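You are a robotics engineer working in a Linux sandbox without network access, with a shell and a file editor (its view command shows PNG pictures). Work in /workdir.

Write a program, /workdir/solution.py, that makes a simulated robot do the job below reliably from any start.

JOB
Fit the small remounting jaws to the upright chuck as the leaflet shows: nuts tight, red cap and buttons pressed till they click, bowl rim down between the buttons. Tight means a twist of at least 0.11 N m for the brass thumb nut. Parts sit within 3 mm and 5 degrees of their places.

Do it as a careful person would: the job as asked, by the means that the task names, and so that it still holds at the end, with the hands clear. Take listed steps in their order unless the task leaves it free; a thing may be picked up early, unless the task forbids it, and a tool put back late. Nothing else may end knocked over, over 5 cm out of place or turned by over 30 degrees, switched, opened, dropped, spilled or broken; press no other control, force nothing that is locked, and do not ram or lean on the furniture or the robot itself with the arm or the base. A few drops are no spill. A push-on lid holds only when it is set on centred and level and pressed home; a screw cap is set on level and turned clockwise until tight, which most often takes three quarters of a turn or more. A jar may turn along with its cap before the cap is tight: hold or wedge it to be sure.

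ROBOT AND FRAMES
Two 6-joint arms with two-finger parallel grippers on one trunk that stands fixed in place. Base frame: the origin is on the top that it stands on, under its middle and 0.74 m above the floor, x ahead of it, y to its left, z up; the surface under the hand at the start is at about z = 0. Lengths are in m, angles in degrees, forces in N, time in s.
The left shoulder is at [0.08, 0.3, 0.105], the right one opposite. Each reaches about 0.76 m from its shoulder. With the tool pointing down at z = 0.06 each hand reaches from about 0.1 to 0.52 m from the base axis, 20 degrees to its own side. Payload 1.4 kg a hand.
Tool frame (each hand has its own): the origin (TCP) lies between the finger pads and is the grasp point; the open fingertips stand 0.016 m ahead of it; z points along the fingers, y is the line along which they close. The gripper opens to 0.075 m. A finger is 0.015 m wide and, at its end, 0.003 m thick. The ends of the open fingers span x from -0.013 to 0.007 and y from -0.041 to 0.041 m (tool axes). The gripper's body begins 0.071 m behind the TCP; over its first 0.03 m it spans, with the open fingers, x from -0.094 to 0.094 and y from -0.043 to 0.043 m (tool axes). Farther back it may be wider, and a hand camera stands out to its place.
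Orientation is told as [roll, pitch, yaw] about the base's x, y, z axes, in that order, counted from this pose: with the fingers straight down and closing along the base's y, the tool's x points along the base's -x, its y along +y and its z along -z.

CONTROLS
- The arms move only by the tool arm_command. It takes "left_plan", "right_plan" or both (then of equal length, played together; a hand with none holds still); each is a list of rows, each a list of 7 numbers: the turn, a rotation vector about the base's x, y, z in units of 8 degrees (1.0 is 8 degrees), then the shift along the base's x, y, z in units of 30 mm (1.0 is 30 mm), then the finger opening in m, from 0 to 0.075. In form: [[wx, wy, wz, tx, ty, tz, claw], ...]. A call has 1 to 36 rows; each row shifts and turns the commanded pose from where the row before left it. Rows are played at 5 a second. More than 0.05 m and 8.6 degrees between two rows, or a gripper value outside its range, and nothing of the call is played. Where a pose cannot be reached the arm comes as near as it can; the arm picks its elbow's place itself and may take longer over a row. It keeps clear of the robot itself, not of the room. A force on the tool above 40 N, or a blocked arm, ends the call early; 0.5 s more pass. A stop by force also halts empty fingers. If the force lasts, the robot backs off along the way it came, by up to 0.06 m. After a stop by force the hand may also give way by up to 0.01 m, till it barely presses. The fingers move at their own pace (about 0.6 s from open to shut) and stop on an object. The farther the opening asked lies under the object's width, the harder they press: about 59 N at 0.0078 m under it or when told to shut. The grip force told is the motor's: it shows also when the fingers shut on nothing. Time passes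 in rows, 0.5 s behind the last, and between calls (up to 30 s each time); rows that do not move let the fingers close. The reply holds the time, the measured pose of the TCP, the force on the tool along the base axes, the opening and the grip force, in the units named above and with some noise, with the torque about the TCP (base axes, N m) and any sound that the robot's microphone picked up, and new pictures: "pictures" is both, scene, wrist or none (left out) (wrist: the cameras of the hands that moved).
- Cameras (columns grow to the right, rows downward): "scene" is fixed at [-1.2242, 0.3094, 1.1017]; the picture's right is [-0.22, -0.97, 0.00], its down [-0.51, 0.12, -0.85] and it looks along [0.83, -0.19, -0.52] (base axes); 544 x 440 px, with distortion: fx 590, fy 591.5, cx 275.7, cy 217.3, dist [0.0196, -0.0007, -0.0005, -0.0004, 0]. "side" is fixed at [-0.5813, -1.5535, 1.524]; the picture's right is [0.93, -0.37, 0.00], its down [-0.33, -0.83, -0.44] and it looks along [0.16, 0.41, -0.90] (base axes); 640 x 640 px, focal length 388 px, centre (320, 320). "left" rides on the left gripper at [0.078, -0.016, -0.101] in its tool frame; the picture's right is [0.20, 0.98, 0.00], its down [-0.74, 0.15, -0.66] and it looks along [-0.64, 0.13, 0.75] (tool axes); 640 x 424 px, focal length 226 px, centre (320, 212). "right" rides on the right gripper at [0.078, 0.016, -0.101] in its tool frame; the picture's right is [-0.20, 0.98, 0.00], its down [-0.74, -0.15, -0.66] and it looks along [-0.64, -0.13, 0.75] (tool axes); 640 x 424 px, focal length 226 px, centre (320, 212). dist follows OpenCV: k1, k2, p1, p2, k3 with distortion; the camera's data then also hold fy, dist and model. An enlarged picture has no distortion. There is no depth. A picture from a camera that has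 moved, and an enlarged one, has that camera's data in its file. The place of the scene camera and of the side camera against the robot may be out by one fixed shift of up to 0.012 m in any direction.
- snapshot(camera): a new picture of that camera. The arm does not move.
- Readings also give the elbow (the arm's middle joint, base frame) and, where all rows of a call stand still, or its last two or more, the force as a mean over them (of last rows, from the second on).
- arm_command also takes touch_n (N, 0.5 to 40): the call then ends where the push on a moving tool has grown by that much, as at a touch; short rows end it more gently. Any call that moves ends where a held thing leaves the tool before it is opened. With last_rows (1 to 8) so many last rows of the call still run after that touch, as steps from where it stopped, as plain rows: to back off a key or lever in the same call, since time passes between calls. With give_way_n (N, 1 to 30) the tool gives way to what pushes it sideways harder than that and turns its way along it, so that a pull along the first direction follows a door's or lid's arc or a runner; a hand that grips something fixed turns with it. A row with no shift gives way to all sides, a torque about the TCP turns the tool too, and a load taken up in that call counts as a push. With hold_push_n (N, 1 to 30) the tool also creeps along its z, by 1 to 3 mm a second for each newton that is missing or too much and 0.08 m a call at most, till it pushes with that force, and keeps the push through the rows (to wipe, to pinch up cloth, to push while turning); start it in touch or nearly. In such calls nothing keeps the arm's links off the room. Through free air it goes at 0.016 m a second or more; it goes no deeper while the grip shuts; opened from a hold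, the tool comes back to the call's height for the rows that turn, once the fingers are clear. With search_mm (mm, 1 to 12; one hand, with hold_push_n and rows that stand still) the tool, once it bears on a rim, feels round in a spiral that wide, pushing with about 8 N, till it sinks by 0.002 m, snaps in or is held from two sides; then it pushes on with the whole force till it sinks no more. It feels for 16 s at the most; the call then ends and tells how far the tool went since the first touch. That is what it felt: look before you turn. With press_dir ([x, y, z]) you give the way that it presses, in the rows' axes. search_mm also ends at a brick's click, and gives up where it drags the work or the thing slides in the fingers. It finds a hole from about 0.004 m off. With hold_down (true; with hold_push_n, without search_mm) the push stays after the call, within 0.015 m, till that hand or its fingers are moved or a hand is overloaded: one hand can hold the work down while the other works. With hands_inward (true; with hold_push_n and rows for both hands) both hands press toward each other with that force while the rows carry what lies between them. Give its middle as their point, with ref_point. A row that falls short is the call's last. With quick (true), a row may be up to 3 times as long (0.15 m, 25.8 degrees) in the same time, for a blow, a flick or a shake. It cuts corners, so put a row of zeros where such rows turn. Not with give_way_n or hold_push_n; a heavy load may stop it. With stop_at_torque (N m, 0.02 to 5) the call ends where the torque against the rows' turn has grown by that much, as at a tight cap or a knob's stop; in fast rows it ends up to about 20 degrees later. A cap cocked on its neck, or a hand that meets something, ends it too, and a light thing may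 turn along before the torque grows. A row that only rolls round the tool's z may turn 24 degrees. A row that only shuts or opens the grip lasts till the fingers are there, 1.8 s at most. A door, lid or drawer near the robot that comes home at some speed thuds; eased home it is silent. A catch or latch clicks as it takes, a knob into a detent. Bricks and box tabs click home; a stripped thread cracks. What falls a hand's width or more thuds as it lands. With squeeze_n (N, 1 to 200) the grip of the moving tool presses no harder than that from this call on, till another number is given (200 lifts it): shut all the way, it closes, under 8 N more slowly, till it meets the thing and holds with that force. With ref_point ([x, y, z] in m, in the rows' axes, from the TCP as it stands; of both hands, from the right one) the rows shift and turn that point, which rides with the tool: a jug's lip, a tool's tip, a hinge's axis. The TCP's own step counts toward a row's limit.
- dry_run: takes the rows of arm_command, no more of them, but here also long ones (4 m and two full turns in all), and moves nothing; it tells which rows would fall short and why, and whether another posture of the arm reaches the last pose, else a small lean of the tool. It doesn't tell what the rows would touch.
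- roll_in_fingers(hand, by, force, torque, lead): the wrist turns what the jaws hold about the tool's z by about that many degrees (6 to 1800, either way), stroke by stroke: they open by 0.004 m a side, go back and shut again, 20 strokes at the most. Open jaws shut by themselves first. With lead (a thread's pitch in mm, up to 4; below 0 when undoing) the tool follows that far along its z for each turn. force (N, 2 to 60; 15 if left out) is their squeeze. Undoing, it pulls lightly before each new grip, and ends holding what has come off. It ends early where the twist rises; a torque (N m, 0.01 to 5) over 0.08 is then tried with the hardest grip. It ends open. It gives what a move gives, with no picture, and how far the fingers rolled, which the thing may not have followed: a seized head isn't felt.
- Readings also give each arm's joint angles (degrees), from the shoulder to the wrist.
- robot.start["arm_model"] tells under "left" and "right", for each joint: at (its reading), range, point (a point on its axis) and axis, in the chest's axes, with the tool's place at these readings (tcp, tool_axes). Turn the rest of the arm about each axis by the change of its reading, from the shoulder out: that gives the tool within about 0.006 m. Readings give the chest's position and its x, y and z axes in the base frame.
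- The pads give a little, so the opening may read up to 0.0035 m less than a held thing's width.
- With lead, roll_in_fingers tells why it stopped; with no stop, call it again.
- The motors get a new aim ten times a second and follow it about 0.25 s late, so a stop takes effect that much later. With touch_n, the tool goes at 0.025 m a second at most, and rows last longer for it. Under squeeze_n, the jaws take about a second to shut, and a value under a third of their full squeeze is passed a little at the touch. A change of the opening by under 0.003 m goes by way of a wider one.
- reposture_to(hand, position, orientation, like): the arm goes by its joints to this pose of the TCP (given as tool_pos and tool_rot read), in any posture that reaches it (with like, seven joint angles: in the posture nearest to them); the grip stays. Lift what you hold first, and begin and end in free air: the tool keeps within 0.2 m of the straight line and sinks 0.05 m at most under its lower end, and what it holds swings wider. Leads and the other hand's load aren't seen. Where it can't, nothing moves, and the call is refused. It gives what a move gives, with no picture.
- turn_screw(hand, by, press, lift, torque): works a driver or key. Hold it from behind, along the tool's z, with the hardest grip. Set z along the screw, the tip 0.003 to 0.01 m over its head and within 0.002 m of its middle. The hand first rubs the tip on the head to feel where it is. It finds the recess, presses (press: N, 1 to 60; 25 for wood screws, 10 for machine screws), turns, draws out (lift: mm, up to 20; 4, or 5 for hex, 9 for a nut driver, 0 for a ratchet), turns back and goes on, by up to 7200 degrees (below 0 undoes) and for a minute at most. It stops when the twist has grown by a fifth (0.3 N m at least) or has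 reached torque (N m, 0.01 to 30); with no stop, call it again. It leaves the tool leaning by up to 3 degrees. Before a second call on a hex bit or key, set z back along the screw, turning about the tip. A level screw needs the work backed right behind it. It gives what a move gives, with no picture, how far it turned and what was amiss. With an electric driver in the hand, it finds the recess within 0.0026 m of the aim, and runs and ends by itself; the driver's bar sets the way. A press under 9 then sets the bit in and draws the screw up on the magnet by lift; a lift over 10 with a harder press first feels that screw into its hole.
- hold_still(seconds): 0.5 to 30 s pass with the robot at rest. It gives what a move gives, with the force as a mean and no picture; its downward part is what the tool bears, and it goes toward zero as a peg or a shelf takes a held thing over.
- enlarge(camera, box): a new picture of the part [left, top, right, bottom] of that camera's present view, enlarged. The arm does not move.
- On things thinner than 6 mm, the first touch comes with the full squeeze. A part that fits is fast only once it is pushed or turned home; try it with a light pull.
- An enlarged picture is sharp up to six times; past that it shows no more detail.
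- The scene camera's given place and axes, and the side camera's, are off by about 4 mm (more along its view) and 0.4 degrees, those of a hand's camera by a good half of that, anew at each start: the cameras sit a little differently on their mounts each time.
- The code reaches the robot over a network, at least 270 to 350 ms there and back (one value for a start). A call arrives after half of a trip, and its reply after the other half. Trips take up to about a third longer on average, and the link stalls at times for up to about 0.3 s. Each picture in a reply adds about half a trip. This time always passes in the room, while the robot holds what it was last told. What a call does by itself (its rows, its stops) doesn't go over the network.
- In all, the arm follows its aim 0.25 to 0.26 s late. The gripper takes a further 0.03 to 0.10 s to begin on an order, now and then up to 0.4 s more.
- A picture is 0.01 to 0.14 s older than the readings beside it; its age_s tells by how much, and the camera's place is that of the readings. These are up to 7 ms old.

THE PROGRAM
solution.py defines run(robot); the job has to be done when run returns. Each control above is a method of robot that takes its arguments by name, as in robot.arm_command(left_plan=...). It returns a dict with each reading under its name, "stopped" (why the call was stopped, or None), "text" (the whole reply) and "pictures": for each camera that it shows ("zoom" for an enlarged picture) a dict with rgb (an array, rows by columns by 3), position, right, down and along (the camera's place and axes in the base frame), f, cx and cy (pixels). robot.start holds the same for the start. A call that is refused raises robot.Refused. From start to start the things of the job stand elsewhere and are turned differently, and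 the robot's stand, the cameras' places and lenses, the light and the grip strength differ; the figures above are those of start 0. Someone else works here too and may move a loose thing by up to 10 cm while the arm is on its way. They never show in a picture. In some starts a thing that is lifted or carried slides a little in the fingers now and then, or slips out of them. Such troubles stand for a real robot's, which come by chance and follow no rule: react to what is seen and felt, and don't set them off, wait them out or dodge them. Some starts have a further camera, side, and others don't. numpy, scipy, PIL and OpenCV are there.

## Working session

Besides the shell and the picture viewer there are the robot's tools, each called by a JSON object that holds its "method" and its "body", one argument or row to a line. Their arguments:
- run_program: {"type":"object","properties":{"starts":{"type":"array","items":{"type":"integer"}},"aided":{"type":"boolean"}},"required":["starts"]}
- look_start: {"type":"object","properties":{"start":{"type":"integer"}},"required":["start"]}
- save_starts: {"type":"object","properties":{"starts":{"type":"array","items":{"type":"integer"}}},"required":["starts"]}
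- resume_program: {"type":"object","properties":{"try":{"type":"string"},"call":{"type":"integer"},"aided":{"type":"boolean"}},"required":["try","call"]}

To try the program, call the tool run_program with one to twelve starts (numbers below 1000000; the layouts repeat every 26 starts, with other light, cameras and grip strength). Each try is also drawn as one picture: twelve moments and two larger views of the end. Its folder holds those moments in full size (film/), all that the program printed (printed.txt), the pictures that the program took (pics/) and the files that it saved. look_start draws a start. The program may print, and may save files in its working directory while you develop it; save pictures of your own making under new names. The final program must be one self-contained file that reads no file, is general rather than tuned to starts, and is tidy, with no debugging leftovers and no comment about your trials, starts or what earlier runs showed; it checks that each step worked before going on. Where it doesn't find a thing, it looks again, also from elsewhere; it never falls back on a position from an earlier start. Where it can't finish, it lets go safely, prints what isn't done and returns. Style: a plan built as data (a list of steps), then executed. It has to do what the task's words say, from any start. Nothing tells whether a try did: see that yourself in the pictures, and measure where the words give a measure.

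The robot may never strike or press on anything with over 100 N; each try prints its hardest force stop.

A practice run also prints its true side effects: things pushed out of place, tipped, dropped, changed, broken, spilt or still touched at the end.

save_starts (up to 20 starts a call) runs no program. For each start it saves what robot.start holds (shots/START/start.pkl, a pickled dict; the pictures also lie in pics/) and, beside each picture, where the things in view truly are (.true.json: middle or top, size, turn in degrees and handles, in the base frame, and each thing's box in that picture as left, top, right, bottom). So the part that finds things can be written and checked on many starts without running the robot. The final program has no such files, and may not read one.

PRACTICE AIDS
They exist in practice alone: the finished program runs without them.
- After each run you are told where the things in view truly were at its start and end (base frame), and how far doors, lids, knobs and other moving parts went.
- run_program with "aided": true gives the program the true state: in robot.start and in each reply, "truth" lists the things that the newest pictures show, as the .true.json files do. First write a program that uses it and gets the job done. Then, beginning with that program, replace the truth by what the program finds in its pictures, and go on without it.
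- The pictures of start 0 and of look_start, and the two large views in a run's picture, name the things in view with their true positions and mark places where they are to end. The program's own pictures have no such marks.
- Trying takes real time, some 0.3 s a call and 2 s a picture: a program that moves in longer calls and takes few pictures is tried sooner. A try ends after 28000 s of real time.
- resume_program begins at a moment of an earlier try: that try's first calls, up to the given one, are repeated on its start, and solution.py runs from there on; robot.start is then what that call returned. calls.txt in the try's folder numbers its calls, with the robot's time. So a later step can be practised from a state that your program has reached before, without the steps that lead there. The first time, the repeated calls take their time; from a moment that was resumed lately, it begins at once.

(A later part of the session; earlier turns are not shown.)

```bash
cd /workdir; cat src/a_core.py src/b_shapes.py
```

```text
"""Fit the small remounting jaws to the upright chuck, as the leaflet shows.

Everything is found with the two wrist cameras: the known shapes of the parts are
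fitted to the edges in the pictures. The same fits tell where the hand truly is,
which the soft arms' own readings do not.
"""
import contextlib
import itertools
import re
from collections import namedtuple

import cv2
import numpy as np
from scipy import ndimage
from scipy.linalg import block_diag
from scipy.optimize import linear_sum_assignment
from scipy.spatial import ConvexHull
from scipy.spatial.transform import Rotation

MM = 1e-3
DEG = np.pi / 180
HANDS = ("left", "right")


# ---------------------------------------------------------------- poses

def shift(x=0.0, y=0.0, z=0.0):
    T = np.eye(4)
    T[:3, 3] = x, y, z
    return T


def turn(axis, angle):
    c, s = np.cos(angle), np.sin(angle)
    j, k = (axis + 1) % 3, (axis + 2) % 3
    T = np.eye(4)
    T[j, j] = T[k, k] = c
    T[k, j], T[j, k] = s, -s
    return T


def level(x, y, z, yaw=0.0):
    return shift(x, y, z) @ turn(2, yaw)


def twist(v):
    """The pose made of a rotation vector v[:3] and a shift v[3:]."""
    T = shift(*v[3:])
    T[:3, :3] = cv2.Rodrigues(np.array(v[:3], float))[0]
    return T


def inv(T):
    U = np.eye(4)
    U[:3, :3] = T[:3, :3].T
    U[:3, 3] = -T[:3, :3].T @ T[:3, 3]
    return U


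def carry(T, points):
    """The points as moved by one pose, or by each of many."""
    points = np.asarray(points)
    return points @ np.swapaxes(T[..., :3, :3], -1, -2) + (T[..., None, :3, 3] if T.ndim > 2 else T[:3, 3])


def gap(A, B):
    """The turn and the shift, in base axes, that take pose A to pose B."""
    spin = Rotation.from_matrix(B[:3, :3] @ A[:3, :3].T).as_rotvec()
    return np.r_[spin, B[:3, 3] - A[:3, 3]]


def moved(T, v):
    """Pose T turned by v[:3] about its own origin and shifted by v[3:], in base axes."""
    U = T.copy()
    U[:3, :3] = twist(v)[:3, :3] @ T[:3, :3]
    U[:3, 3] += v[3:]
    return U


def raised(T, height):
    return shift(z=height) @ T


def heading(T):
    return np.arctan2(T[1, 0], T[0, 0])


def lean(T):
    return np.arccos(np.clip(T[2, 2], -1, 1))


def apart(a, b):
    return np.linalg.norm((a - b)[..., :2], axis=-1)


def sizes(turns, shifts):
    """Three turns in degrees and three shifts in mm as one vector."""
    return np.r_[np.ones(3) * turns * DEG, np.ones(3) * shifts * MM]


def lever(arm):
    """Maps a turn and a shift at one point to those at the point that lies this far from it."""
    M = np.eye(6)
    M[3:, :3] = np.cross(np.eye(3), arm).T
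    return M


def unit(v):
    v = np.asarray(v, float)
    return v / np.maximum(np.linalg.norm(v, axis=-1, keepdims=True), 1e-12)


norm = np.linalg.norm
DOWN = np.diag([-1.0, 1.0, -1.0, 1.0])


# ---------------------------------------------------------------- the arm's links

SHOULDER_OUT, UPPER_ARM, FOREARM, WRIST_DROP = 0.02, 0.264, (0.245, 0.06), 0.074
WRIST_TO_TOOL = shift(-0.044, 0, -0.1663) @ DOWN
JOINT_AXES = (2, 1, 1, 1, 0, 2)
LINKS = (np.eye(4), shift(SHOULDER_OUT), shift(z=UPPER_ARM), shift(FOREARM[0], 0, FOREARM[1]),
         shift(z=-WRIST_DROP), np.eye(4))
JOINT_LOW = np.array([-140, -80, -61, -170, -80, -114]) * DEG
JOINT_HIGH = np.array([140, 110, 78, -5, 80, 114]) * DEG


def joint_frames(foot, q):
    T, frames = shift(*foot), []
    for link, axis, angle in zip(LINKS, JOINT_AXES, q):
        T = T @ link @ turn(axis, angle)
        frames.append(T)
    return frames


def tool_pose(foot, q):
    return joint_frames(foot, q)[-1] @ WRIST_TO_TOOL


def jacobian(foot, q):
    """Turn and shift of the tool (base axes) for each joint's turn."""
    frames = joint_frames(foot, q)
    tcp = (frames[-1] @ WRIST_TO_TOOL)[:3, 3]
    axes = np.array([T[:3, axis] for T, axis in zip(frames, JOINT_AXES)])
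    return np.c_[axes, np.cross(axes, tcp - np.array([T[:3, 3] for T in frames]))].T


def joint_angles(foot, T):
    """The elbow-up joint angles for one tool pose or many. Too far a pose gives a straight elbow."""
    W = T @ inv(WRIST_TO_TOOL)
    x, y, z = np.moveaxis(W[..., :3, 3] - foot, -1, 0)
    swing = np.arctan2(y, x)
    c, s = np.cos(swing)[..., None], np.sin(swing)[..., None]
    ahead, aside = c * W[..., 0, :3] + s * W[..., 1, :3], c * W[..., 1, :3] - s * W[..., 0, :3]
    pitch = np.arctan2(ahead[..., 2], W[..., 2, 2])
    r = np.hypot(x, y) - SHOULDER_OUT + WRIST_DROP * np.sin(pitch)
    z = z + WRIST_DROP * np.cos(pitch)
    a, b = UPPER_ARM, np.hypot(*FOREARM)
    bend = np.arccos(np.clip((r * r + z * z - a * a - b * b) / (2 * a * b), -1, 1))
    shoulder = np.arctan2(r, z) - np.arctan2(b * np.sin(bend), a + b * np.cos(bend))
    elbow = bend - np.arctan2(*FOREARM)
    return np.stack([swing, shoulder, elbow, pitch - shoulder - elbow, -np.arcsin(np.clip(aside[..., 2], -1, 1)),
                     np.arctan2(aside[..., 0], aside[..., 1])], axis=-1)


def joint_room(q):
    """How far the joint that is nearest to its end still is from it."""
    return np.minimum(q - JOINT_LOW, JOINT_HIGH - q).min(-1)


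def nominal_camera(hand):
    side = 1 if hand == "right" else -1
    along = unit([-0.6433, -0.1327 * side, 0.754])
    right = np.array([-0.202 * side, 0.9794, 0])
    right = unit(right - along * (right @ along))
    T = shift(0.0786, 0.016 * side, -0.1)
    T[:3, :3] = np.c_[right, np.cross(along, right), along]
    return T


# ---------------------------------------------------------------- shapes

# How the colour changes across an edge, going toward its inner side.
ANY = np.zeros(3)
LIGHT = unit([1.0, 0.5, 0.0])
DARK = -LIGHT
WARM = unit([1.0, -1.0, 0.0])
YELLOW = unit([0.35, 0.15, -1.0])

Edges = namedtuple("Edges", "points tangents inward colours")


def join(edges):
    return Edges(*(np.vstack(part) for part in zip(*edges)))


def ring(radius, z, angles, centre=(0, 0)):
    return np.c_[centre[0] + radius * np.cos(angles), centre[1] + radius * np.sin(angles), z + 0 * angles]


def arc_edge(radius, z, colour, count, centre=(0, 0), middle=0.0, span=np.pi):
    angles = middle + span * ((np.arange(count) + 0.5) * 2 / count - 1)
    out = ring(1, 0, angles)
    return Edges(ring(radius, z, angles, centre), np.cross([0, 0, 1], out), -out, np.tile(colour, (count, 1)))


def line_edge(a, b, inward, colour, count):
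    a, b = np.asarray(a, float), np.asarray(b, float)
    points = a + (b - a) * ((np.arange(count) + 0.5) / count)[:, None]
    return Edges(points, *(np.tile(v, (count, 1)) for v in (unit(b - a), unit(inward), colour)))


def lathe(profile, centre=(0, 0), sides=48):
    """Points on a turned body with this profile of (radius, height) in mm."""
    angles = np.arange(sides) * 2 * np.pi / sides
    return np.vstack([ring(r * MM, z * MM, angles, centre) for r, z in profile])


def box(x, y, z):
    return np.array(list(itertools.product(x, y, z))) * MM


class Solid:
    """A convex piece. With a colour, its outline is used for fitting."""

    def __init__(self, points, colour=None, count=40, coarse=None):
        self.points, self.colour, self.count = points, colour, count
        self.centre = (points.min(0) + points.max(0)) / 2
        self.radius = norm(points - self.centre, axis=1).max()
        hull = ConvexHull(points if coarse is None else points[::coarse])
        self.planes = np.unique(hull.equations.round(6), axis=0)

    def outline(self, eye):
        """The edge that the piece shows against what lies behind it."""
        ahead = unit(self.centre - eye)
        across = unit(np.cross(ahead, np.eye(3)[np.argmin(abs(ahead))]))
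        rays = self.points - eye
        flat = rays @ np.c_[across, np.cross(ahead, across)] / (rays @ ahead)[:, None]
        order = cv2.convexHull(flat.astype(np.float32), returnPoints=False).ravel()
        order = np.r_[order, order[0]]
        run = np.r_[0, np.cumsum(norm(np.diff(flat[order], axis=0), axis=1))]
        at = (np.arange(self.count) + 0.5) * run[-1] / self.count
        i = np.searchsorted(run, at) - 1
        a, b = self.points[order[i]], self.points[order[i + 1]]
        points = a + (b - a) * ((at - run[i]) / (run[i + 1] - run[i]))[:, None]
        return Edges(points, unit(b - a), unit(self.centre - points), np.tile(self.colour, (self.count, 1)))

    def hides(self, eye, points, margin):
        """Which points lie behind the piece, grown by the margin."""
        rays = points - eye
        length = norm(rays, axis=1)
        miss = norm(np.cross(rays, self.centre - eye), axis=1) / length
        near = np.flatnonzero(miss < self.radius + abs(margin))
        hidden = np.zeros(len(points), bool)
        if len(near):
            outside = self.planes[:, :3] @ eye + self.planes[:, 3] - margin
            slope = rays[near] @ self.planes[:, :3].T
            cut = -outside / np.where(abs(slope) < 1e-12, 1e-12, slope)
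            enter = np.where(slope < 0, cut, 0).max(1)
            leave = np.where(slope >= 0, cut, 1).min(1)
            hidden[near] = (enter < leave) & ((1 - enter) * length[near] > 3 * max(margin, 0))
        return hidden


class Shape:
    """Solids, further edges on them (marks), and a tint: the logs of R/G, B/G and G, less the table's."""

    def __init__(self, name, solids, marks=(), tint=(0, 0, 0)):
        self.name, self.solids, self.tint = name, solids, np.array(tint)
        self.marks = [join(marks)] if marks else []
        self.points = np.vstack([s.points for s in solids])
        self.middle = (self.points.min(0) + self.points.max(0)) / 2

    def edges(self, eye):
        edges = join(self.marks + [s.outline(eye) for s in self.solids if s.colour is not None])
        shown = ~self.hides(eye, edges.points, -0.4 * MM)
        return Edges(*(a[shown] for a in edges))

    def hides(self, eye, points, margin):
        return np.any([s.hides(eye, points, margin) for s in self.solids], axis=0)


class Thing:
    def __init__(self, shape, pose):
        self.shape, self.pose = shape, pose

    def within(self, frame):
        return Thing(self.shape, frame @ self.pose)

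    @property
    def centre(self):
        return carry(self.pose, self.shape.middle)

    def edges(self, eye):
        e, R = self.shape.edges(carry(inv(self.pose), eye)), self.pose[:3, :3]
        return Edges(carry(self.pose, e.points), e.tangents @ R.T, e.inward @ R.T, e.colours)

    def hides(self, eye, points, margin):
        back = inv(self.pose)
        return self.shape.hides(carry(back, eye), carry(back, points), margin)

    def pieces(self):
        return [carry(self.pose, s.points) for s in self.shape.solids]


# A part's origin is on its axis, in the face that it sits on. A quarter's is on the
# chuck's axis, with x along its middle line. The chuck's is in the top of its jaws.
CHUCK_TOP, BORE_DEPTH, STUD_HEIGHT = 72.5 * MM, 8 * MM, 19.2 * MM
STUD_RADIUS, PIN_RADIUS, PIN_ANGLE = 46 * MM, 43.5 * MM, 27 * DEG
INNER, OUTER, PLY = 34 * MM, 92 * MM, 12 * MM
BUTTON_RADIUS, BUTTON_ANGLE = 80 * MM, 22.5 * DEG
BOARD_TOP = 18 * MM
BLACK_TINT = (0.21, 0.19, -0.85)


def polar(radius, angle):
    return radius * np.cos(angle), radius * np.sin(angle)


def wedge(radii, heights, middle, span):
    return np.vstack([ring(r, z, middle + np.linspace(-span, span, 4)) for r in radii for z in heights])


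def quarter_shape():
    holes = [(polar(STUD_RADIUS, 0), 3.2 * MM)]
    for side in (1, -1):
        holes.append((polar(PIN_RADIUS, side * PIN_ANGLE), 2.67 * MM))
        holes += [(polar(r * MM, side * BUTTON_ANGLE), 2.88 * MM) for r in (56, 68, 80)]
    marks = [arc_edge(r, PLY, DARK, 10, centre) for centre, r in holes]
    marks += [arc_edge(OUTER, PLY, LIGHT, 40, span=43 * DEG), arc_edge(INNER, PLY, DARK, 16, span=41 * DEG)]
    for side in (1, -1):
        along, inward = unit([1, side, 0]), unit([1, -side, 0])
        start = inward * 0.64 * MM + [0, 0, PLY]
        marks.append(line_edge(start + along * 36 * MM, start + along * 90 * MM, inward, LIGHT, 18))
    solids = [Solid(wedge((INNER, OUTER), (0, PLY), a * DEG, 15 * DEG)) for a in (-29.5, 0, 29.5)]
    return Shape("quarter", solids, marks, (0.31, -0.02, 0.4))


def chuck_shape():
    marks = [arc_edge(11.05 * MM, -BORE_DEPTH, ANY, 24)]
    solids = [Solid(lathe([(52, -64), (52, -9)], sides=16))]
    for angle in np.arange(4) * 90 * DEG:
        marks += [arc_edge(52.5 * MM, 0, ANY, 22, middle=angle, span=42 * DEG),
                  arc_edge(18 * MM, 0, ANY, 8, middle=angle, span=36 * DEG)]
        along, across = ring(1, 0, np.array([45, 135]) * DEG + angle)
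        for side in (1, -1):
            start = across * side * 1.5 * MM
            marks.append(line_edge(start + along * 21 * MM, start + along * 50 * MM, across, ANY, 7))
            solids += [Solid(wedge((19 * MM, 52 * MM), (-BORE_DEPTH, 0), angle + side * 22 * DEG, 22 * DEG)),
                       Solid(lathe([(2.5, 0), (2.5, 7), (1.5, 8)], polar(PIN_RADIUS, angle + side * PIN_ANGLE), 8))]
        stud = lathe([(2.9, 0.4), (2.9, 17.7), (1.9, STUD_HEIGHT / MM)], polar(STUD_RADIUS, angle), 16)
        solids.append(Solid(stud, LIGHT, 16))
    return Shape("chuck", solids, marks, BLACK_TINT)


def button_shape():
    head = [(9, 0), (9, 13.5), (8.67, 14.75), (7.75, 15.67), (6.5, 16)]
    return Shape("button", [Solid(lathe(head), DARK, 44, 4), Solid(lathe([(2.8, -10), (2.8, 0)], sides=16))],
                 tint=BLACK_TINT)


def nut_shape():
    return Shape("nut", [Solid(lathe([(10.8, 5), (10.8, 13), (10.3, 14)]), YELLOW, 44, 4),
                         Solid(lathe([(6, 0), (6, 5)], sides=16))],
                 [arc_edge(3.3 * MM, 14 * MM, DARK, 20), arc_edge(10.3 * MM, 14 * MM, ANY, 30)], (0.47, -0.84, 0.15))


def cap_shape():
    return Shape("cap", [Solid(lathe([(14.9, 0), (14.9, 2.6)]), WARM, 48, 4),
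                         Solid(lathe([(7, 3), (6.6, 16), (5.6, 17)]), ANY, 30, 4),
                         Solid(lathe([(10.5, -8), (10.5, 0)], sides=16))], tint=(1.3, 0.05, -0.7))


def bowl_shape():
    profile = [(70, 0), (70, 12), (69.1, 20), (66, 30), (59.7, 38), (52, 45), (43.4, 50), (32, 54)]
    return Shape("bowl", [Solid(lathe(profile), WARM, 110, 4), Solid(lathe([(22, 54), (22, 63)], sides=16))],
                 [arc_edge(22.1 * MM, 63 * MM, ANY, 50)], (0.52, -0.37, 0.08))


QUARTER, CHUCK, BUTTON = quarter_shape(), chuck_shape(), button_shape()
NUT, CAP, BOWL = nut_shape(), cap_shape(), bowl_shape()
BOARD = Shape("board", [Solid(box((-105, 105), (-63, 63), (0, BOARD_TOP / MM)), WARM, 150)], tint=(0.48, -0.22, -0.1))
CHUCK_BASE = Shape("base", [Solid(lathe([(82, 0), (82, 10)], sides=16))])

# One finger's corners in mm, in tool axes, with y counted from its pad.
FINGER = np.array([[8.08, -0.75, 13.26], [-6.45, -0.13, 15.23], [-39.03, 1.36, -22.45],
                   [6.31, 3.69, 11.55], [6.26, 7.53, -10.46], [7.03, 17.98, -37.45]])
FINGER_TIP = [[7.5, -0.5, 14], [-7.2, -0.5, 15.4], [6, 3.6, 14], [-7.2, 3, 15.4]]
FINGER_WAIST = [[7, 0, -10], [-29, 0, -10], [6, 7.5, -10], [-29, 5, -10]]
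FINGER_ROOT = [[7, 1, -62], [-74, 1, -62], [7, 28, -62], [-74, 28, -62]]


def finger_shape(side):
    mirror = np.array([1, side, 1]) * MM
    corners = FINGER * mirror
    spans = ((0, 1, [0, 0, -1], 5), (1, 2, [1, 0, 0], 16), (3, 4, [0, -side, 0], 12), (4, 5, [0, -side, 0], 12))
    marks = [line_edge(0.85 * corners[a] + 0.15 * corners[b], 0.15 * corners[a] + 0.85 * corners[b], inward, DARK, n)
             for a, b, inward, n in spans]
    end = corners[0] + [0, side * 1.6 * MM, 0]
    marks.append(line_edge(end - [0, 0.4 * MM, 0], end + [0, 0.4 * MM, 0], [0, 0, -1], DARK, 3))
    solids = [Solid(np.array(part) * mirror) for part in (FINGER_TIP + FINGER_WAIST, FINGER_WAIST + FINGER_ROOT)]
    return Shape("finger", solids, marks)


FINGERS = {side: finger_shape(side) for side in (1, -1)}
PALM = Shape("palm", [Solid(box((-94, 7), (-48, 48), (-130, -60)))])


def gripper(opening):
    return [Thing(FINGERS[side], shift(y=side * opening / 2)) for side in (1, -1)] + [Thing(PALM, np.eye(4))]


def hand_points(opening):
    """Points all over the fingers, the palm, the camera and the wrist, with some room round them."""
    finger = np.vstack([np.linspace(FINGER_TIP, FINGER_WAIST, 4).reshape(-1, 3),
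                        np.linspace(FINGER_WAIST, FINGER_ROOT, 5).reshape(-1, 3)])
    finger = np.linspace(finger[::2], finger[1::2], 4).reshape(-1, 3) * MM + [0, opening / 2, 0]
    across = np.linspace(-42, 42, 7)
    return np.vstack([finger, finger * [1, -1, 1], box(np.linspace(-102, 18, 7), (-54, 0, 54), [-60]),
                      box([101], across, [-81]), box([117], across, [-102]),
                      box((-100, 12), (-50, 50), (-130, -240))])
```

```bash
cd /workdir; cat src/c_vision.py src/d_hand.py
```

```text
# ---------------------------------------------------------------- fitting shapes to pictures

class Picture:
    def __init__(self, data):
        self.rgb = cv2.GaussianBlur(np.asarray(data["rgb"], np.float32), (0, 0), 0.6)
        self.f = data["f"]
        self.centre = np.array([data["cx"], data["cy"]]) - 0.5
        self.size = np.array(self.rgb.shape[1::-1])

    def project(self, camera, points):
        local = (points - camera[:3, 3]) @ camera[:3, :3]
        return self.centre + self.f * local[..., :2] / np.maximum(local[..., 2:], 1e-3)

    def inside(self, pixels, border=2):
        return np.all((pixels > border) & (pixels < self.size - 1 - border), axis=-1)

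    def sample(self, pixels, image=None):
        pixels = np.clip(pixels, -1e4, 1e4).astype(np.float32)
        return cv2.remap(self.rgb if image is None else image, pixels[..., 0], pixels[..., 1],
                         cv2.INTER_LINEAR, borderMode=cv2.BORDER_REPLICATE)

    def tints(self):
        red, green, blue = np.moveaxis(np.log(self.rgb + 4), -1, 0)
        return np.dstack([red - green, blue - green, green])

    def cover(self, camera, things):
        """The pixels in which these things show."""
        mask = np.zeros(self.rgb.shape[:2], np.uint8)
        for points in (piece for thing in things for piece in thing.pieces()):
            if ((points - camera[:3, 3]) @ camera[:3, 2]).min() > 0.01:
                cv2.fillConvexPoly(mask, cv2.convexHull(self.project(camera, points).astype(np.int32)), 1)
        return cv2.dilate(mask, np.ones((7, 7), np.uint8)) > 0

    def normals(self, camera, edges):
        """Where the edge points show, and the direction across each toward its inner side."""
        pixels = self.project(camera, edges.points)
        along = unit(self.project(camera, edges.points + 1e-4 * edges.tangents) - pixels)
        across = along[:, ::-1] * [1, -1]
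        inner = self.project(camera, edges.points + 1e-4 * edges.inward) - pixels
        return pixels, across * np.where((inner * across).sum(1) < 0, -1, 1)[:, None]

    def find_edges(self, pixels, across, colours, reach):
        """For each point: how far across it the best edge lies, and that edge's contrast."""
        step = 0.5 if reach < 8 else 1.0
        offsets = np.arange(-np.ceil(reach / step) - 3, np.ceil(reach / step) + 4) * step
        line = pixels[:, None] + across[:, None] * offsets[:, None]
        aside = (across[:, ::-1] * [1, -1])[:, None]
        values = sum(self.sample(line + k * aside) for k in (-1, 0, 1)) / 3
        slope = ndimage.gaussian_filter1d(values, 0.7 / step, axis=1, order=1, mode="nearest") / step
        strength = contrast(slope, colours[:, None])
        peak = (strength[:, 1:-1] >= strength[:, :-2]) & (strength[:, 1:-1] > strength[:, 2:])
        nearness = np.exp(-0.7 * (offsets[1:-1] / reach) ** 2) * (abs(offsets[1:-1]) <= reach)
        merit = np.sqrt(np.maximum(strength[:, 1:-1], 0)) * peak * nearness
        rows, best = np.arange(len(pixels)), merit.argmax(1) + 1
        before, top, after = (strength[rows, best + k] for k in (-1, 0, 1))
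        fine = np.clip(0.5 * (before - after) / np.minimum(before - 2 * top + after, -1e-6), -1, 1)
        return offsets[best] + step * fine, top * (merit.max(1) > 0)


def contrast(slope, colours):
    signed = (slope * colours).sum(-1)
    return np.where(np.any(colours != 0, axis=-1), signed, norm(slope, axis=-1) * 0.7)


def visible_edges(camera, things, others, margin=1.0 * MM):
    """The things' edges that nothing hides, and the index of the thing that each belongs to."""
    eye, parts, owners = camera[:3, 3], [], []
    for index, thing in enumerate(things):
        edges = thing.edges(eye)
        parts.append(edges)
        owners.append(np.full(len(edges.points), index))
    edges, owners = join(parts), np.concatenate(owners)
    shown = (edges.points - eye) @ camera[:3, 2] > 0.02
    for index, thing in enumerate(things):
        if len(things) > 1:
            shown &= ~(thing.hides(eye, edges.points, 0.3 * MM) & (owners != index))
    for other in others:
        shown &= ~other.hides(eye, edges.points, margin)
    return Edges(*(a[shown] for a in edges)), owners[shown]


Fit = namedtuple("Fit", "change quality count spread shares")
NO_FIT = Fit(np.zeros(6), 0.0, 0, np.eye(6), np.zeros(0))
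FAINT = 1.6
FINE_REACHES = (3.5, 2.5, 1.5, 0.8, 0.6)


def fit(pictures, camera, things, others, pivot, doubt, reaches, start=None):
    """The rigid change that brings the things onto the edges in the pictures.

    doubt is the covariance of the change: turns about and shifts along the
    pivot's axes. reaches says how far the edges are sought in each round, in mm.
    """
    x = np.zeros(6) if start is None else np.array(start, float)
    prior = np.linalg.inv(doubt)

    def seen_from():
        return pivot @ inv(twist(x)) @ inv(pivot) @ camera

    for reach in reaches:
        view = seen_from()
        back = view @ inv(camera)
        hiding = [other.within(back) for other in others]
        edges, owners = visible_edges(view, things, hiding, max(1.0, reach / 2) * MM)
        rounds, free = [], np.ones(len(owners), bool)
        for picture in sorted(pictures, key=lambda p: -p.f):
            pixels, across = picture.normals(view, edges)
            scale = picture.f / np.maximum((edges.points - view[:3, 3]) @ view[:3, 2], 0.02)
            use = free & picture.inside(pixels, 4)
            if use.sum() < 3:
                continue
            free &= ~use
            span = max(1.5, reach * MM * np.median(scale[use]))
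            offset, strength = picture.find_edges(pixels[use], across[use], edges.colours[use], span)
            noise = np.hypot(0.25, max(0.1, reach / 6) * MM * scale[use])
            rounds.append((picture, carry(inv(pivot), edges.points[use]), pixels[use] + across[use] * offset[:, None],
                           across[use], np.clip(strength / FAINT - 1, 0, 3) / 3, noise, owners[use]))
        if not rounds:
            return NO_FIT
        for _ in range(5):
            information, pull, good = prior.copy(), -prior @ x, []
            for picture, points, found, across, trust, noise, _ in rounds:
                to_camera = inv(camera) @ pivot
                turned = points @ twist(x)[:3, :3].T
                local = carry(to_camera, turned + x[3:])
                error = ((picture.centre + picture.f * local[:, :2] / local[:, 2:] - found) * across).sum(1)
                push = np.c_[across, -(across * local[:, :2]).sum(1) / local[:, 2]] * picture.f / local[:, 2:]
                push = push @ to_camera[:3, :3]
                rows = np.c_[np.cross(turned, push), push]
                weight = trust / (1 + (error / noise / 1.5) ** 2) ** 2 / noise ** 2 / 4
                information += (rows * weight[:, None]).T @ rows
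                pull -= rows.T @ (weight * error)
                good.append((abs(error) < 2 * noise) & (trust > 0))
            x += np.linalg.solve(information, pull)
    good, owners = np.concatenate(good), np.concatenate([r[-1] for r in rounds])
    shares = np.bincount(owners, good, len(things)) / np.maximum(np.bincount(owners, None, len(things)), 8)
    return Fit(x, good.mean(), int(good.sum()), np.linalg.inv(information), shares)


def scan(picture, camera, things, others, pivot, extent, step, yaws=(0.0,)):
    """The shift in the pivot's plane and the turn about its z at which the things' edges match best."""
    distance = max(norm(pivot[:3, 3] - camera[:3, 3]), 0.05)
    blurred = cv2.GaussianBlur(picture.rgb, (0, 0), max(0.5, 0.4 * step * picture.f / distance))
    slopes = [cv2.Sobel(blurred, cv2.CV_32F, 1 - k, k) / 8 for k in (0, 1)]
    ticks = np.arange(-np.ceil(extent / step), np.ceil(extent / step) + 1) * step
    grid = np.array([(x, y, 0) for x in ticks for y in ticks if np.hypot(x, y) <= extent + step])
    best = (-1.0, np.zeros(6))
    for yaw in yaws:
        change = pivot @ turn(2, yaw) @ inv(pivot)
        edges, _ = visible_edges(camera, [thing.within(change) for thing in things], others)
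        if len(edges.points) < 8:
            continue
        edges = Edges(*(a[::len(a) // 250 + 1] for a in edges))
        _, across = picture.normals(camera, edges)
        pixels = picture.project(camera, edges.points + (grid @ pivot[:3, :3].T)[:, None])
        slope = sum(picture.sample(pixels, slopes[k]) * across[:, k, None] for k in (0, 1))
        strength = np.clip(contrast(slope, edges.colours), 0, None)
        inside = picture.inside(pixels)
        score = (inside * strength / (strength + 4)).sum(1) / np.maximum(inside.sum(1), 0.6 * inside.sum(1).max() + 1)
        i = score.argmax()
        if score[i] > best[0]:
            best = (score[i], np.r_[0, 0, yaw, grid[i]])
    return best[1]




# ---------------------------------------------------------------- finding things by their colour

class Grid:
    """A value for each cell of a level area."""

    def __init__(self, cell, low=(-0.2, -0.9), high=(0.9, 0.9)):
        self.cell, self.low = cell, np.array(low)
        self.values = np.zeros(np.ceil((np.array(high) - low) / cell).astype(int) + 1, np.float32)

    def index(self, points):
        return np.round((points[..., :2] - self.low) / self.cell).astype(np.int32)

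    def at(self, points):
        i = np.clip(self.index(points), 0, np.array(self.values.shape) - 1)
        return self.values[i[..., 0], i[..., 1]]

    def points(self):
        return np.dstack([np.moveaxis(np.indices(self.values.shape), 0, -1) * self.cell + self.low, 0 * self.values])

    def pile(self, things):
        """Sets each cell to the height of the things above it."""
        layers = []
        for points in (piece for thing in things for piece in thing.pieces()):
            heights = np.linspace(points[:, 2].min(), points[:, 2].max(), 5)
            layers += [(top, points[points[:, 2] >= bottom]) for bottom, top in zip(heights, heights[1:])]
        for top, points in sorted(layers, key=lambda layer: layer[0]):
            cv2.fillConvexPoly(self.values, cv2.convexHull(self.index(points)[:, ::-1].copy()), max(float(top), 0.0))
        return self


def table_tint(picture, fingers):
    """The tint of the green table top, which is told from the grey in these pixels of the fingers."""
    tints = picture.tints()
    grey = np.median(tints[ndimage.binary_erosion(fingers, iterations=10)], axis=0)
    green = tints[np.all((tints - grey) * [-1, -1, 1] > [0.14, 0.07, 0], axis=-1)]
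    if len(green) < 7500:
        return None
    return np.median(green[norm((green - np.median(green, axis=0))[:, :2], axis=1) < 0.08], axis=0)


def likeness(tints, tint):
    """How much each pixel looks like this tint, from 0 to 1."""
    spread = np.array([0.08 + 0.16 * abs(tint[0]), 0.1 + 0.2 * abs(tint[1]), 0.3 + 0.3 * abs(tint[2])])
    return (1 / (1 + (((tints - tint) / spread) ** 2).sum(-1) ** 2 / 9)).astype(np.float32)


def stencil(thing, count=48):
    """Points on top of the thing, and points just beside it, low and high."""
    size = np.ptp(carry(thing.pose, thing.shape.points), axis=0)[:2].max()
    grid = Grid(size / 40, (-0.8 * size,) * 2, (0.8 * size,) * 2).pile([thing])
    filled, points = grid.values > 0, grid.points()
    away = ndimage.distance_transform_edt(~filled)
    inside = (points + grid.values[..., None] * [0, 0, 1])[ndimage.binary_erosion(filled, iterations=2)]
    beside = points[(away > 1.5) & (away < 3)]
    inside, beside = (p[np.argsort(np.arctan2(p[:, 1], p[:, 0]))][np.linspace(0, len(p) - 1, count).astype(int)]
                      for p in (inside, beside))
    return np.array([inside, beside, beside + [0, 0, np.median(inside[:, 2])]])


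def blots(picture, camera, alike, blind, thing, places, yaws):
    """The places and turns at which the thing would explain the pixels of its colour, the best first."""
    points = stencil(thing)
    tops = places + [0, 0, np.median(points[0, :, 2])]
    pixels = picture.project(camera, tops)
    seen = picture.inside(pixels) & ((tops - camera[:3, 3]) @ camera[:3, 2] > 0.03)
    places, pixels = places[seen], pixels[seen].astype(int)
    places = places[cv2.blur(alike * ~blind, (11, 11))[pixels[:, 1], pixels[:, 0]] > 0.2][:30000]
    if not len(places):
        return
    image, scores = np.dstack([alike, ~blind]).astype(np.float32), []
    for yaw in yaws:
        pixels = picture.project(camera, places[:, None] + carry(turn(2, yaw), points.reshape(-1, 3)))
        values = picture.sample(pixels, image)
        known = (picture.inside(pixels) * values[..., 1]).reshape(len(places), 3, -1)
        like = values[..., 0].reshape(known.shape) * known + 0.3 * (1 - known)
        scores.append(like[:, 0].mean(1) - like[:, 1:].min(1).mean(1))
    scores = np.array(scores)
    while scores.max() > 0.25:
        i, j = np.unravel_index(scores.argmax(), scores.shape)
        yield level(*places[j], yaws[i])
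        same = np.ix_(np.cos(yaws - yaws[i]) > 0.5, apart(places, places[j]) < 0.45 * np.ptp(points[0, :, 1]))
        scores[same] = 0
# ---------------------------------------------------------------- the hands

class Trouble(Exception):
    """Something did not work out, and is worth another try."""


class GiveUp(Exception):
    """The job can't be finished."""


ROW_SHIFT, ROW_TURN, MOST_ROWS, WIDE_OPEN = 40 * MM, 8.2 * DEG, 36, 75 * MM
JOINT_LAG = np.array([0.25, 0.6, 0.5, 0.55, 0.45, 0.4]) * DEG
JOINT_PLAY = np.array([0.35, 0.02, 0.02, 0.2, 0.17, 0.15]) * DEG
JOINT_STIFFNESS = np.array([80, 80, 80, 10, 10, 10])
ROCKING = np.outer([1.2, -1.05, 0.9, -0.8, 0.7, -0.6, 0.5, -0.4, 0.3, -0.2, 0.0], [0.5, 1, -1, 1, 0.9, 0.8]) * DEG

# An arm errs by its joints' zeros, their sag, its foot's place and its tool's place,
# and by some more that holds only near one posture.
PASSING_ERROR = np.r_[JOINT_PLAY / 2, sizes(0.3, 1.0)]
ARM_ERROR = np.r_[np.full(6, 1.8 * DEG), np.full(3, 0.5 * DEG), sizes(0.5, 4), sizes(0.3, 1.2), PASSING_ERROR]


class Errors:
    """A Kalman filter for how far each tool lies from its reading and each thing from its known place."""

    def __init__(self):
        self.owners, self.state, self.spread = [], np.zeros(0), np.zeros((0, 0))

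    def add(self, owner, doubt):
        self.owners += [owner] * len(doubt)
        self.state = np.r_[self.state, 0 * doubt]
        self.spread = block_diag(self.spread, np.diag(doubt ** 2))

    def entries(self, owner):
        return np.flatnonzero([o is owner for o in self.owners])

    def remove(self, owner):
        kept = np.flatnonzero([o is not owner for o in self.owners])
        self.owners = [self.owners[i] for i in kept]
        self.state, self.spread = self.state[kept], self.spread[np.ix_(kept, kept)]

    def loosen(self, entries, doubt):
        self.spread[entries, entries] += doubt ** 2

    def fade(self, entries, keep, doubt):
        self.state[entries] *= keep
        self.spread[entries] *= keep[:, None]
        self.spread[:, entries] *= keep
        self.loosen(entries, np.sqrt(1 - keep ** 2) * doubt)

    def learn(self, effect, prior, found):
        gain = self.spread @ effect.T @ np.linalg.inv(prior)
        self.state += gain @ found.change
        self.spread += gain @ (found.spread - prior) @ gain.T
        self.spread = (self.spread + self.spread.T) / 2


class Hand:
    """One arm. Poses are true poses, unless they are called read or aim."""

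    def __init__(self, robot, name, errors, both):
        self.robot, self.name, self.errors, self.both = robot, name, errors, both
        errors.add(self, ARM_ERROR)
        self.entries = errors.entries(self)
        points = np.array(robot.start["arm_model"][name]["point"])
        self.foot = np.r_[points[0, :2], points[1, 2]] + robot.start["chest position"]
        self.mount = nominal_camera(name)
        self.claw, self.green, self.clicked = WIDE_OPEN, None, False
        self.held, self.held_first = None, None
        self.q = np.zeros(6)
        self.take_in(robot.start)
        self.aim = self.read
        self.lead = np.array([-JOINT_LAG, JOINT_LAG])

    def take_in(self, reply):
        self.read = shift(*reply[self.name + "_tool_pos"])
        self.read[:3, :3] = Rotation.from_euler("xyz", reply[self.name + "_tool_rot"], degrees=True).as_matrix()
        self.read = self.read @ DOWN
        self.opening, self.squeeze = reply[self.name + "_opening"], reply[self.name + "_finger_force"]
        self.clicked |= bool(re.search(r"heard.*(snap|click)", reply["text"]))
        before, self.q = self.q, joint_angles(self.foot, self.read)
        turns = abs(self.q - before)
        keep = np.exp(-np.r_[turns / JOINT_PLAY / 2 + 0.1, np.full(6, norm(turns) / (60 * DEG))])
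        self.errors.fade(self.entries[-len(keep):], keep, PASSING_ERROR)
        self.pictures = [Picture(p) for camera, p in reply.get("pictures", {}).items() if camera == self.name]
        return reply

    def effect(self, T):
        """How each of the arm's errors turns and shifts the tool at this pose."""
        J = jacobian(self.foot, joint_angles(self.foot, T))
        sag = J[:, 1:4] * (-J[5, 1:4] / 0.3 - [1, 0.9, 0])
        return np.c_[J, sag, lever(T[:3, 3] - self.foot), np.kron(np.eye(2), T[:3, :3]), J, np.eye(6)]

    @property
    def tool(self):
        return moved(self.read, self.effect(self.read) @ self.errors.state[self.entries])

    @property
    def camera(self):
        return self.tool @ self.mount

    def reading_at(self, pose):
        T = pose
        for _ in range(4):
            T = moved(pose, -self.effect(T) @ self.errors.state[self.entries])
        return T

    def angles_at(self, pose):
        return joint_angles(self.foot, self.reading_at(pose))

    def rough_angles(self, poses):
        """As angles_at, for many poses at once, from the main errors alone."""
        state = self.errors.state[self.entries]
        return joint_angles(self.foot + state[12:15], poses @ inv(twist(state[15:21]))) - state[:6]

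    def body(self):
        """The gripper and what it holds."""
        tool = self.tool
        return [thing.within(tool) for thing in gripper(self.opening) + [self.held] * bool(self.held)]

    def rows(self, aims):
        steps = [gap(A, B) for A, B in zip([self.aim] + aims, aims)]
        return [[float(v) for v in np.r_[step[:3] / (8 * DEG), step[3:] / (30 * MM), self.claw]] for step in steps]

    def rehearse(self, aims, last):
        """Makes sure that the robot would let the tool go through these aims and on to the last."""
        aims = aims[::-(len(aims) // (MOST_ROWS - 1) + 1)][::-1] + [last]
        if "would fall short" in self.robot.dry_run(**{self.name + "_plan": self.rows(aims)})["text"]:
            raise Trouble(f"the {self.name} hand can't get there")

    def play(self, aims, pictures="none", **options):
        """Sends the tool through these aims, or as near to them as its joints allow."""
        path, pace = [self.aim], 3.05 if options.get("quick") else 1.03
        for q in np.clip(joint_angles(self.foot, np.array(aims)), JOINT_LOW, JOINT_HIGH):
            path += self.line(path[-1], tool_pose(self.foot, q), ROW_SHIFT * pace, ROW_TURN * pace)
        rows, self.aim = self.rows(path[1:]), path[-1]
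        while rows:
            rows, plan = rows[MOST_ROWS:], {self.name + "_plan": rows[:MOST_ROWS]}
            reply = self.take_in(self.robot.arm_command(**plan, pictures="none" if rows else pictures, **options))
            if reply["stopped"] or "out of reach" in reply["text"]:
                self.halted(reply)
                reason = reply["stopped"] or "out of reach"
                if self.held or not re.search("left the tool|torque", reason):
                    raise Trouble(f"the {self.name} hand stopped: {reason}")
                break
        return reply

    def halted(self, reply):
        """After a stop, the robot aims both hands at where they are."""
        for hand in self.both:
            if hand is not self:
                hand.take_in(reply)
            hand.aim = hand.read

    @staticmethod
    def line(start, end, step=ROW_SHIFT, angle=ROW_TURN):
        change = gap(start, end)
        count = int(max(1, np.ceil(norm(change[3:]) / step), np.ceil(norm(change[:3]) / angle)))
        return [moved(start, change * (i + 1) / count) for i in range(count)]

    def swing(self, start, end):
        """Aims from one pose to another along which all joints turn evenly."""
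        a, b = (joint_angles(self.foot, T) for T in (start, end))
        for count in itertools.count(1):
            aims = [start] + [tool_pose(self.foot, a + (b - a) * i / count) for i in range(1, count)] + [end]
            steps = np.array([gap(A, B) for A, B in zip(aims, aims[1:])])
            if norm(steps[:, :3], axis=1).max() < ROW_TURN and norm(steps[:, 3:], axis=1).max() < ROW_SHIFT:
                return aims[1:]
            if count > 100:
                raise Trouble(f"the {self.name} hand can't reach that far")

    def settle(self, aims, **options):
        """Ends these aims by rocking every joint less and less, which frees it from its friction."""
        q = joint_angles(self.foot, aims[-1])
        self.play(aims + [tool_pose(self.foot, q + turns) for turns in ROCKING], **options)
        if abs(q - self.q).max() > 3 * DEG:
            self.aim, q = self.read, self.q
        self.lead = q - self.q + [-JOINT_LAG, JOINT_LAG]

    def drive(self, path, **options):
        """Turns the joints through these angles, leading each by as much as it is known to trail."""
        way = np.sign(path[-1] - self.q) * (abs(path[-1] - self.q) > 0.03 * DEG)
        lead = self.lead.mean(0) + way * (self.lead[1] - self.lead[0]) / 2
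        aims = [tool_pose(self.foot, q + lead) for q in path]
        self.play(aims + aims[-1:], **options)
        return way

    def steer(self, path, **options):
        """As drive, through free air: how far each joint then trails is kept for the next move."""
        way = self.drive(path, **options)
        for j in np.flatnonzero(way):
            self.lead[int(way[j] > 0), j] += 0.7 * np.clip(path[-1][j] - self.q[j], -0.4 * DEG, 0.4 * DEG)

    def straight(self, pose, step=12 * MM):
        """Joint angles along a straight line to the pose. The last step is taken slowly."""
        poses = [self.read] + self.line(self.read, self.reading_at(pose), step)
        return [joint_angles(self.foot, T) for T in poses[1:-1] + self.line(poses[-2], poses[-1], step / 3)]

    def beyond(self, pose, force):
        """The aim at which the tool, if it is held at this pose, pushes straight down with this force."""
        q = self.angles_at(pose)
        return tool_pose(self.foot, q + self.lead.mean(0) - jacobian(self.foot, q)[5] * force / JOINT_STIFFNESS)

    def press(self, pose, force, **options):
        aims = self.line(self.aim, self.beyond(pose, force), 6 * MM)
        return self.play(aims + aims[-1:] * 2, **options)

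    def follow(self, poses, force, **options):
        aims = [self.beyond(pose, force) for pose in poses]
        return self.play(aims + aims[-1:], **options)

    def relax(self, **options):
        """Stops pushing."""
        self.play(self.line(self.aim, tool_pose(self.foot, self.q + self.lead.mean(0)), 15 * MM), **options)

    def grip(self, claw, **options):
        """Opens or shuts the fingers, and waits till they have got there or press on something."""
        self.claw = claw
        for _ in range(4):
            before = self.opening
            self.play([self.aim] * 2, **options)
            if abs(self.opening - claw) < 2 * MM or abs(self.opening - before) < 0.5 * MM or claw == 0 and self.squeeze > 25:
                break

    def see(self, points=None):
        """Makes sure of a picture, and adds an enlarged one of these points."""
        if not self.pictures:
            self.pictures = [Picture(self.robot.snapshot(camera=self.name)["pictures"][self.name])]
        if points is not None:
            picture = self.pictures[0]
            pixels = np.clip(picture.project(self.camera, points), 0, picture.size)
            low, high = pixels.min(0), pixels.max(0)
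            half = picture.size * np.clip(((high - low + 24) / picture.size).max(), 1 / 5, 0.6) / 2
            middle = np.clip((low + high) / 2, half, picture.size - half)
            frame = [int(v) for v in np.r_[middle - half, middle + half]]
            self.pictures.append(Picture(self.robot.enlarge(camera=self.name, box=frame)["pictures"]["zoom"]))

    def set_camera(self):
        """Finds where the camera sits on the gripper from how the fingers show."""
        self.see(carry(self.tool, box((-40, 10), (-50, 50), (-30, 15))))
        found = fit(self.pictures, self.mount, gripper(self.claw)[:2], [], shift(*self.mount[:3, 3]),
                    np.diag(sizes(0.05, 2.5) ** 2), (7, 5, 4, 2.5, 1.5, 0.8, 0.6))
        if found.quality > 0.5:
            self.mount = moved(self.mount, -found.change)
        return found.quality > 0.5

    def check_hold(self):
        """Finds how the held part sits in the fingers: as it was taken, or else as it has slid since."""
        if self.opening < HANDLING[self.held.shape].width - 5 * MM:
            return False
        self.see()
        part, fingers = Thing(self.held.shape, self.held_first), gripper(self.opening)
        pivot, firm = shift(z=8 * MM) @ turn(0, 90 * DEG), sizes([0.3, 0.3, 1.5], [0.7, 0.7, 0.5])
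        found = fit(self.pictures, self.mount, [part], fingers, pivot, np.diag(firm ** 2), FINE_REACHES)
        slid = found.quality < 0.6 or norm(found.change / firm) > 3
        if slid:
            start = scan(self.pictures[-1], self.mount, [part], fingers, pivot, 6 * MM, 1.5 * MM,
                         np.arange(-20, 21, 4) * DEG)
            second = fit(self.pictures, self.mount, [part], fingers, pivot,
                         np.diag(sizes([1, 1, 10], [4, 4, 0.7]) ** 2), FINE_REACHES, start)
            slid = second.quality > found.quality + 0.08
            found = second if slid else found
        if found.quality > 0.4:
            self.held.pose = pivot @ twist(found.change) @ inv(pivot) @ part.pose
            self.held_first = self.held.pose if slid else self.held_first
        return True
```

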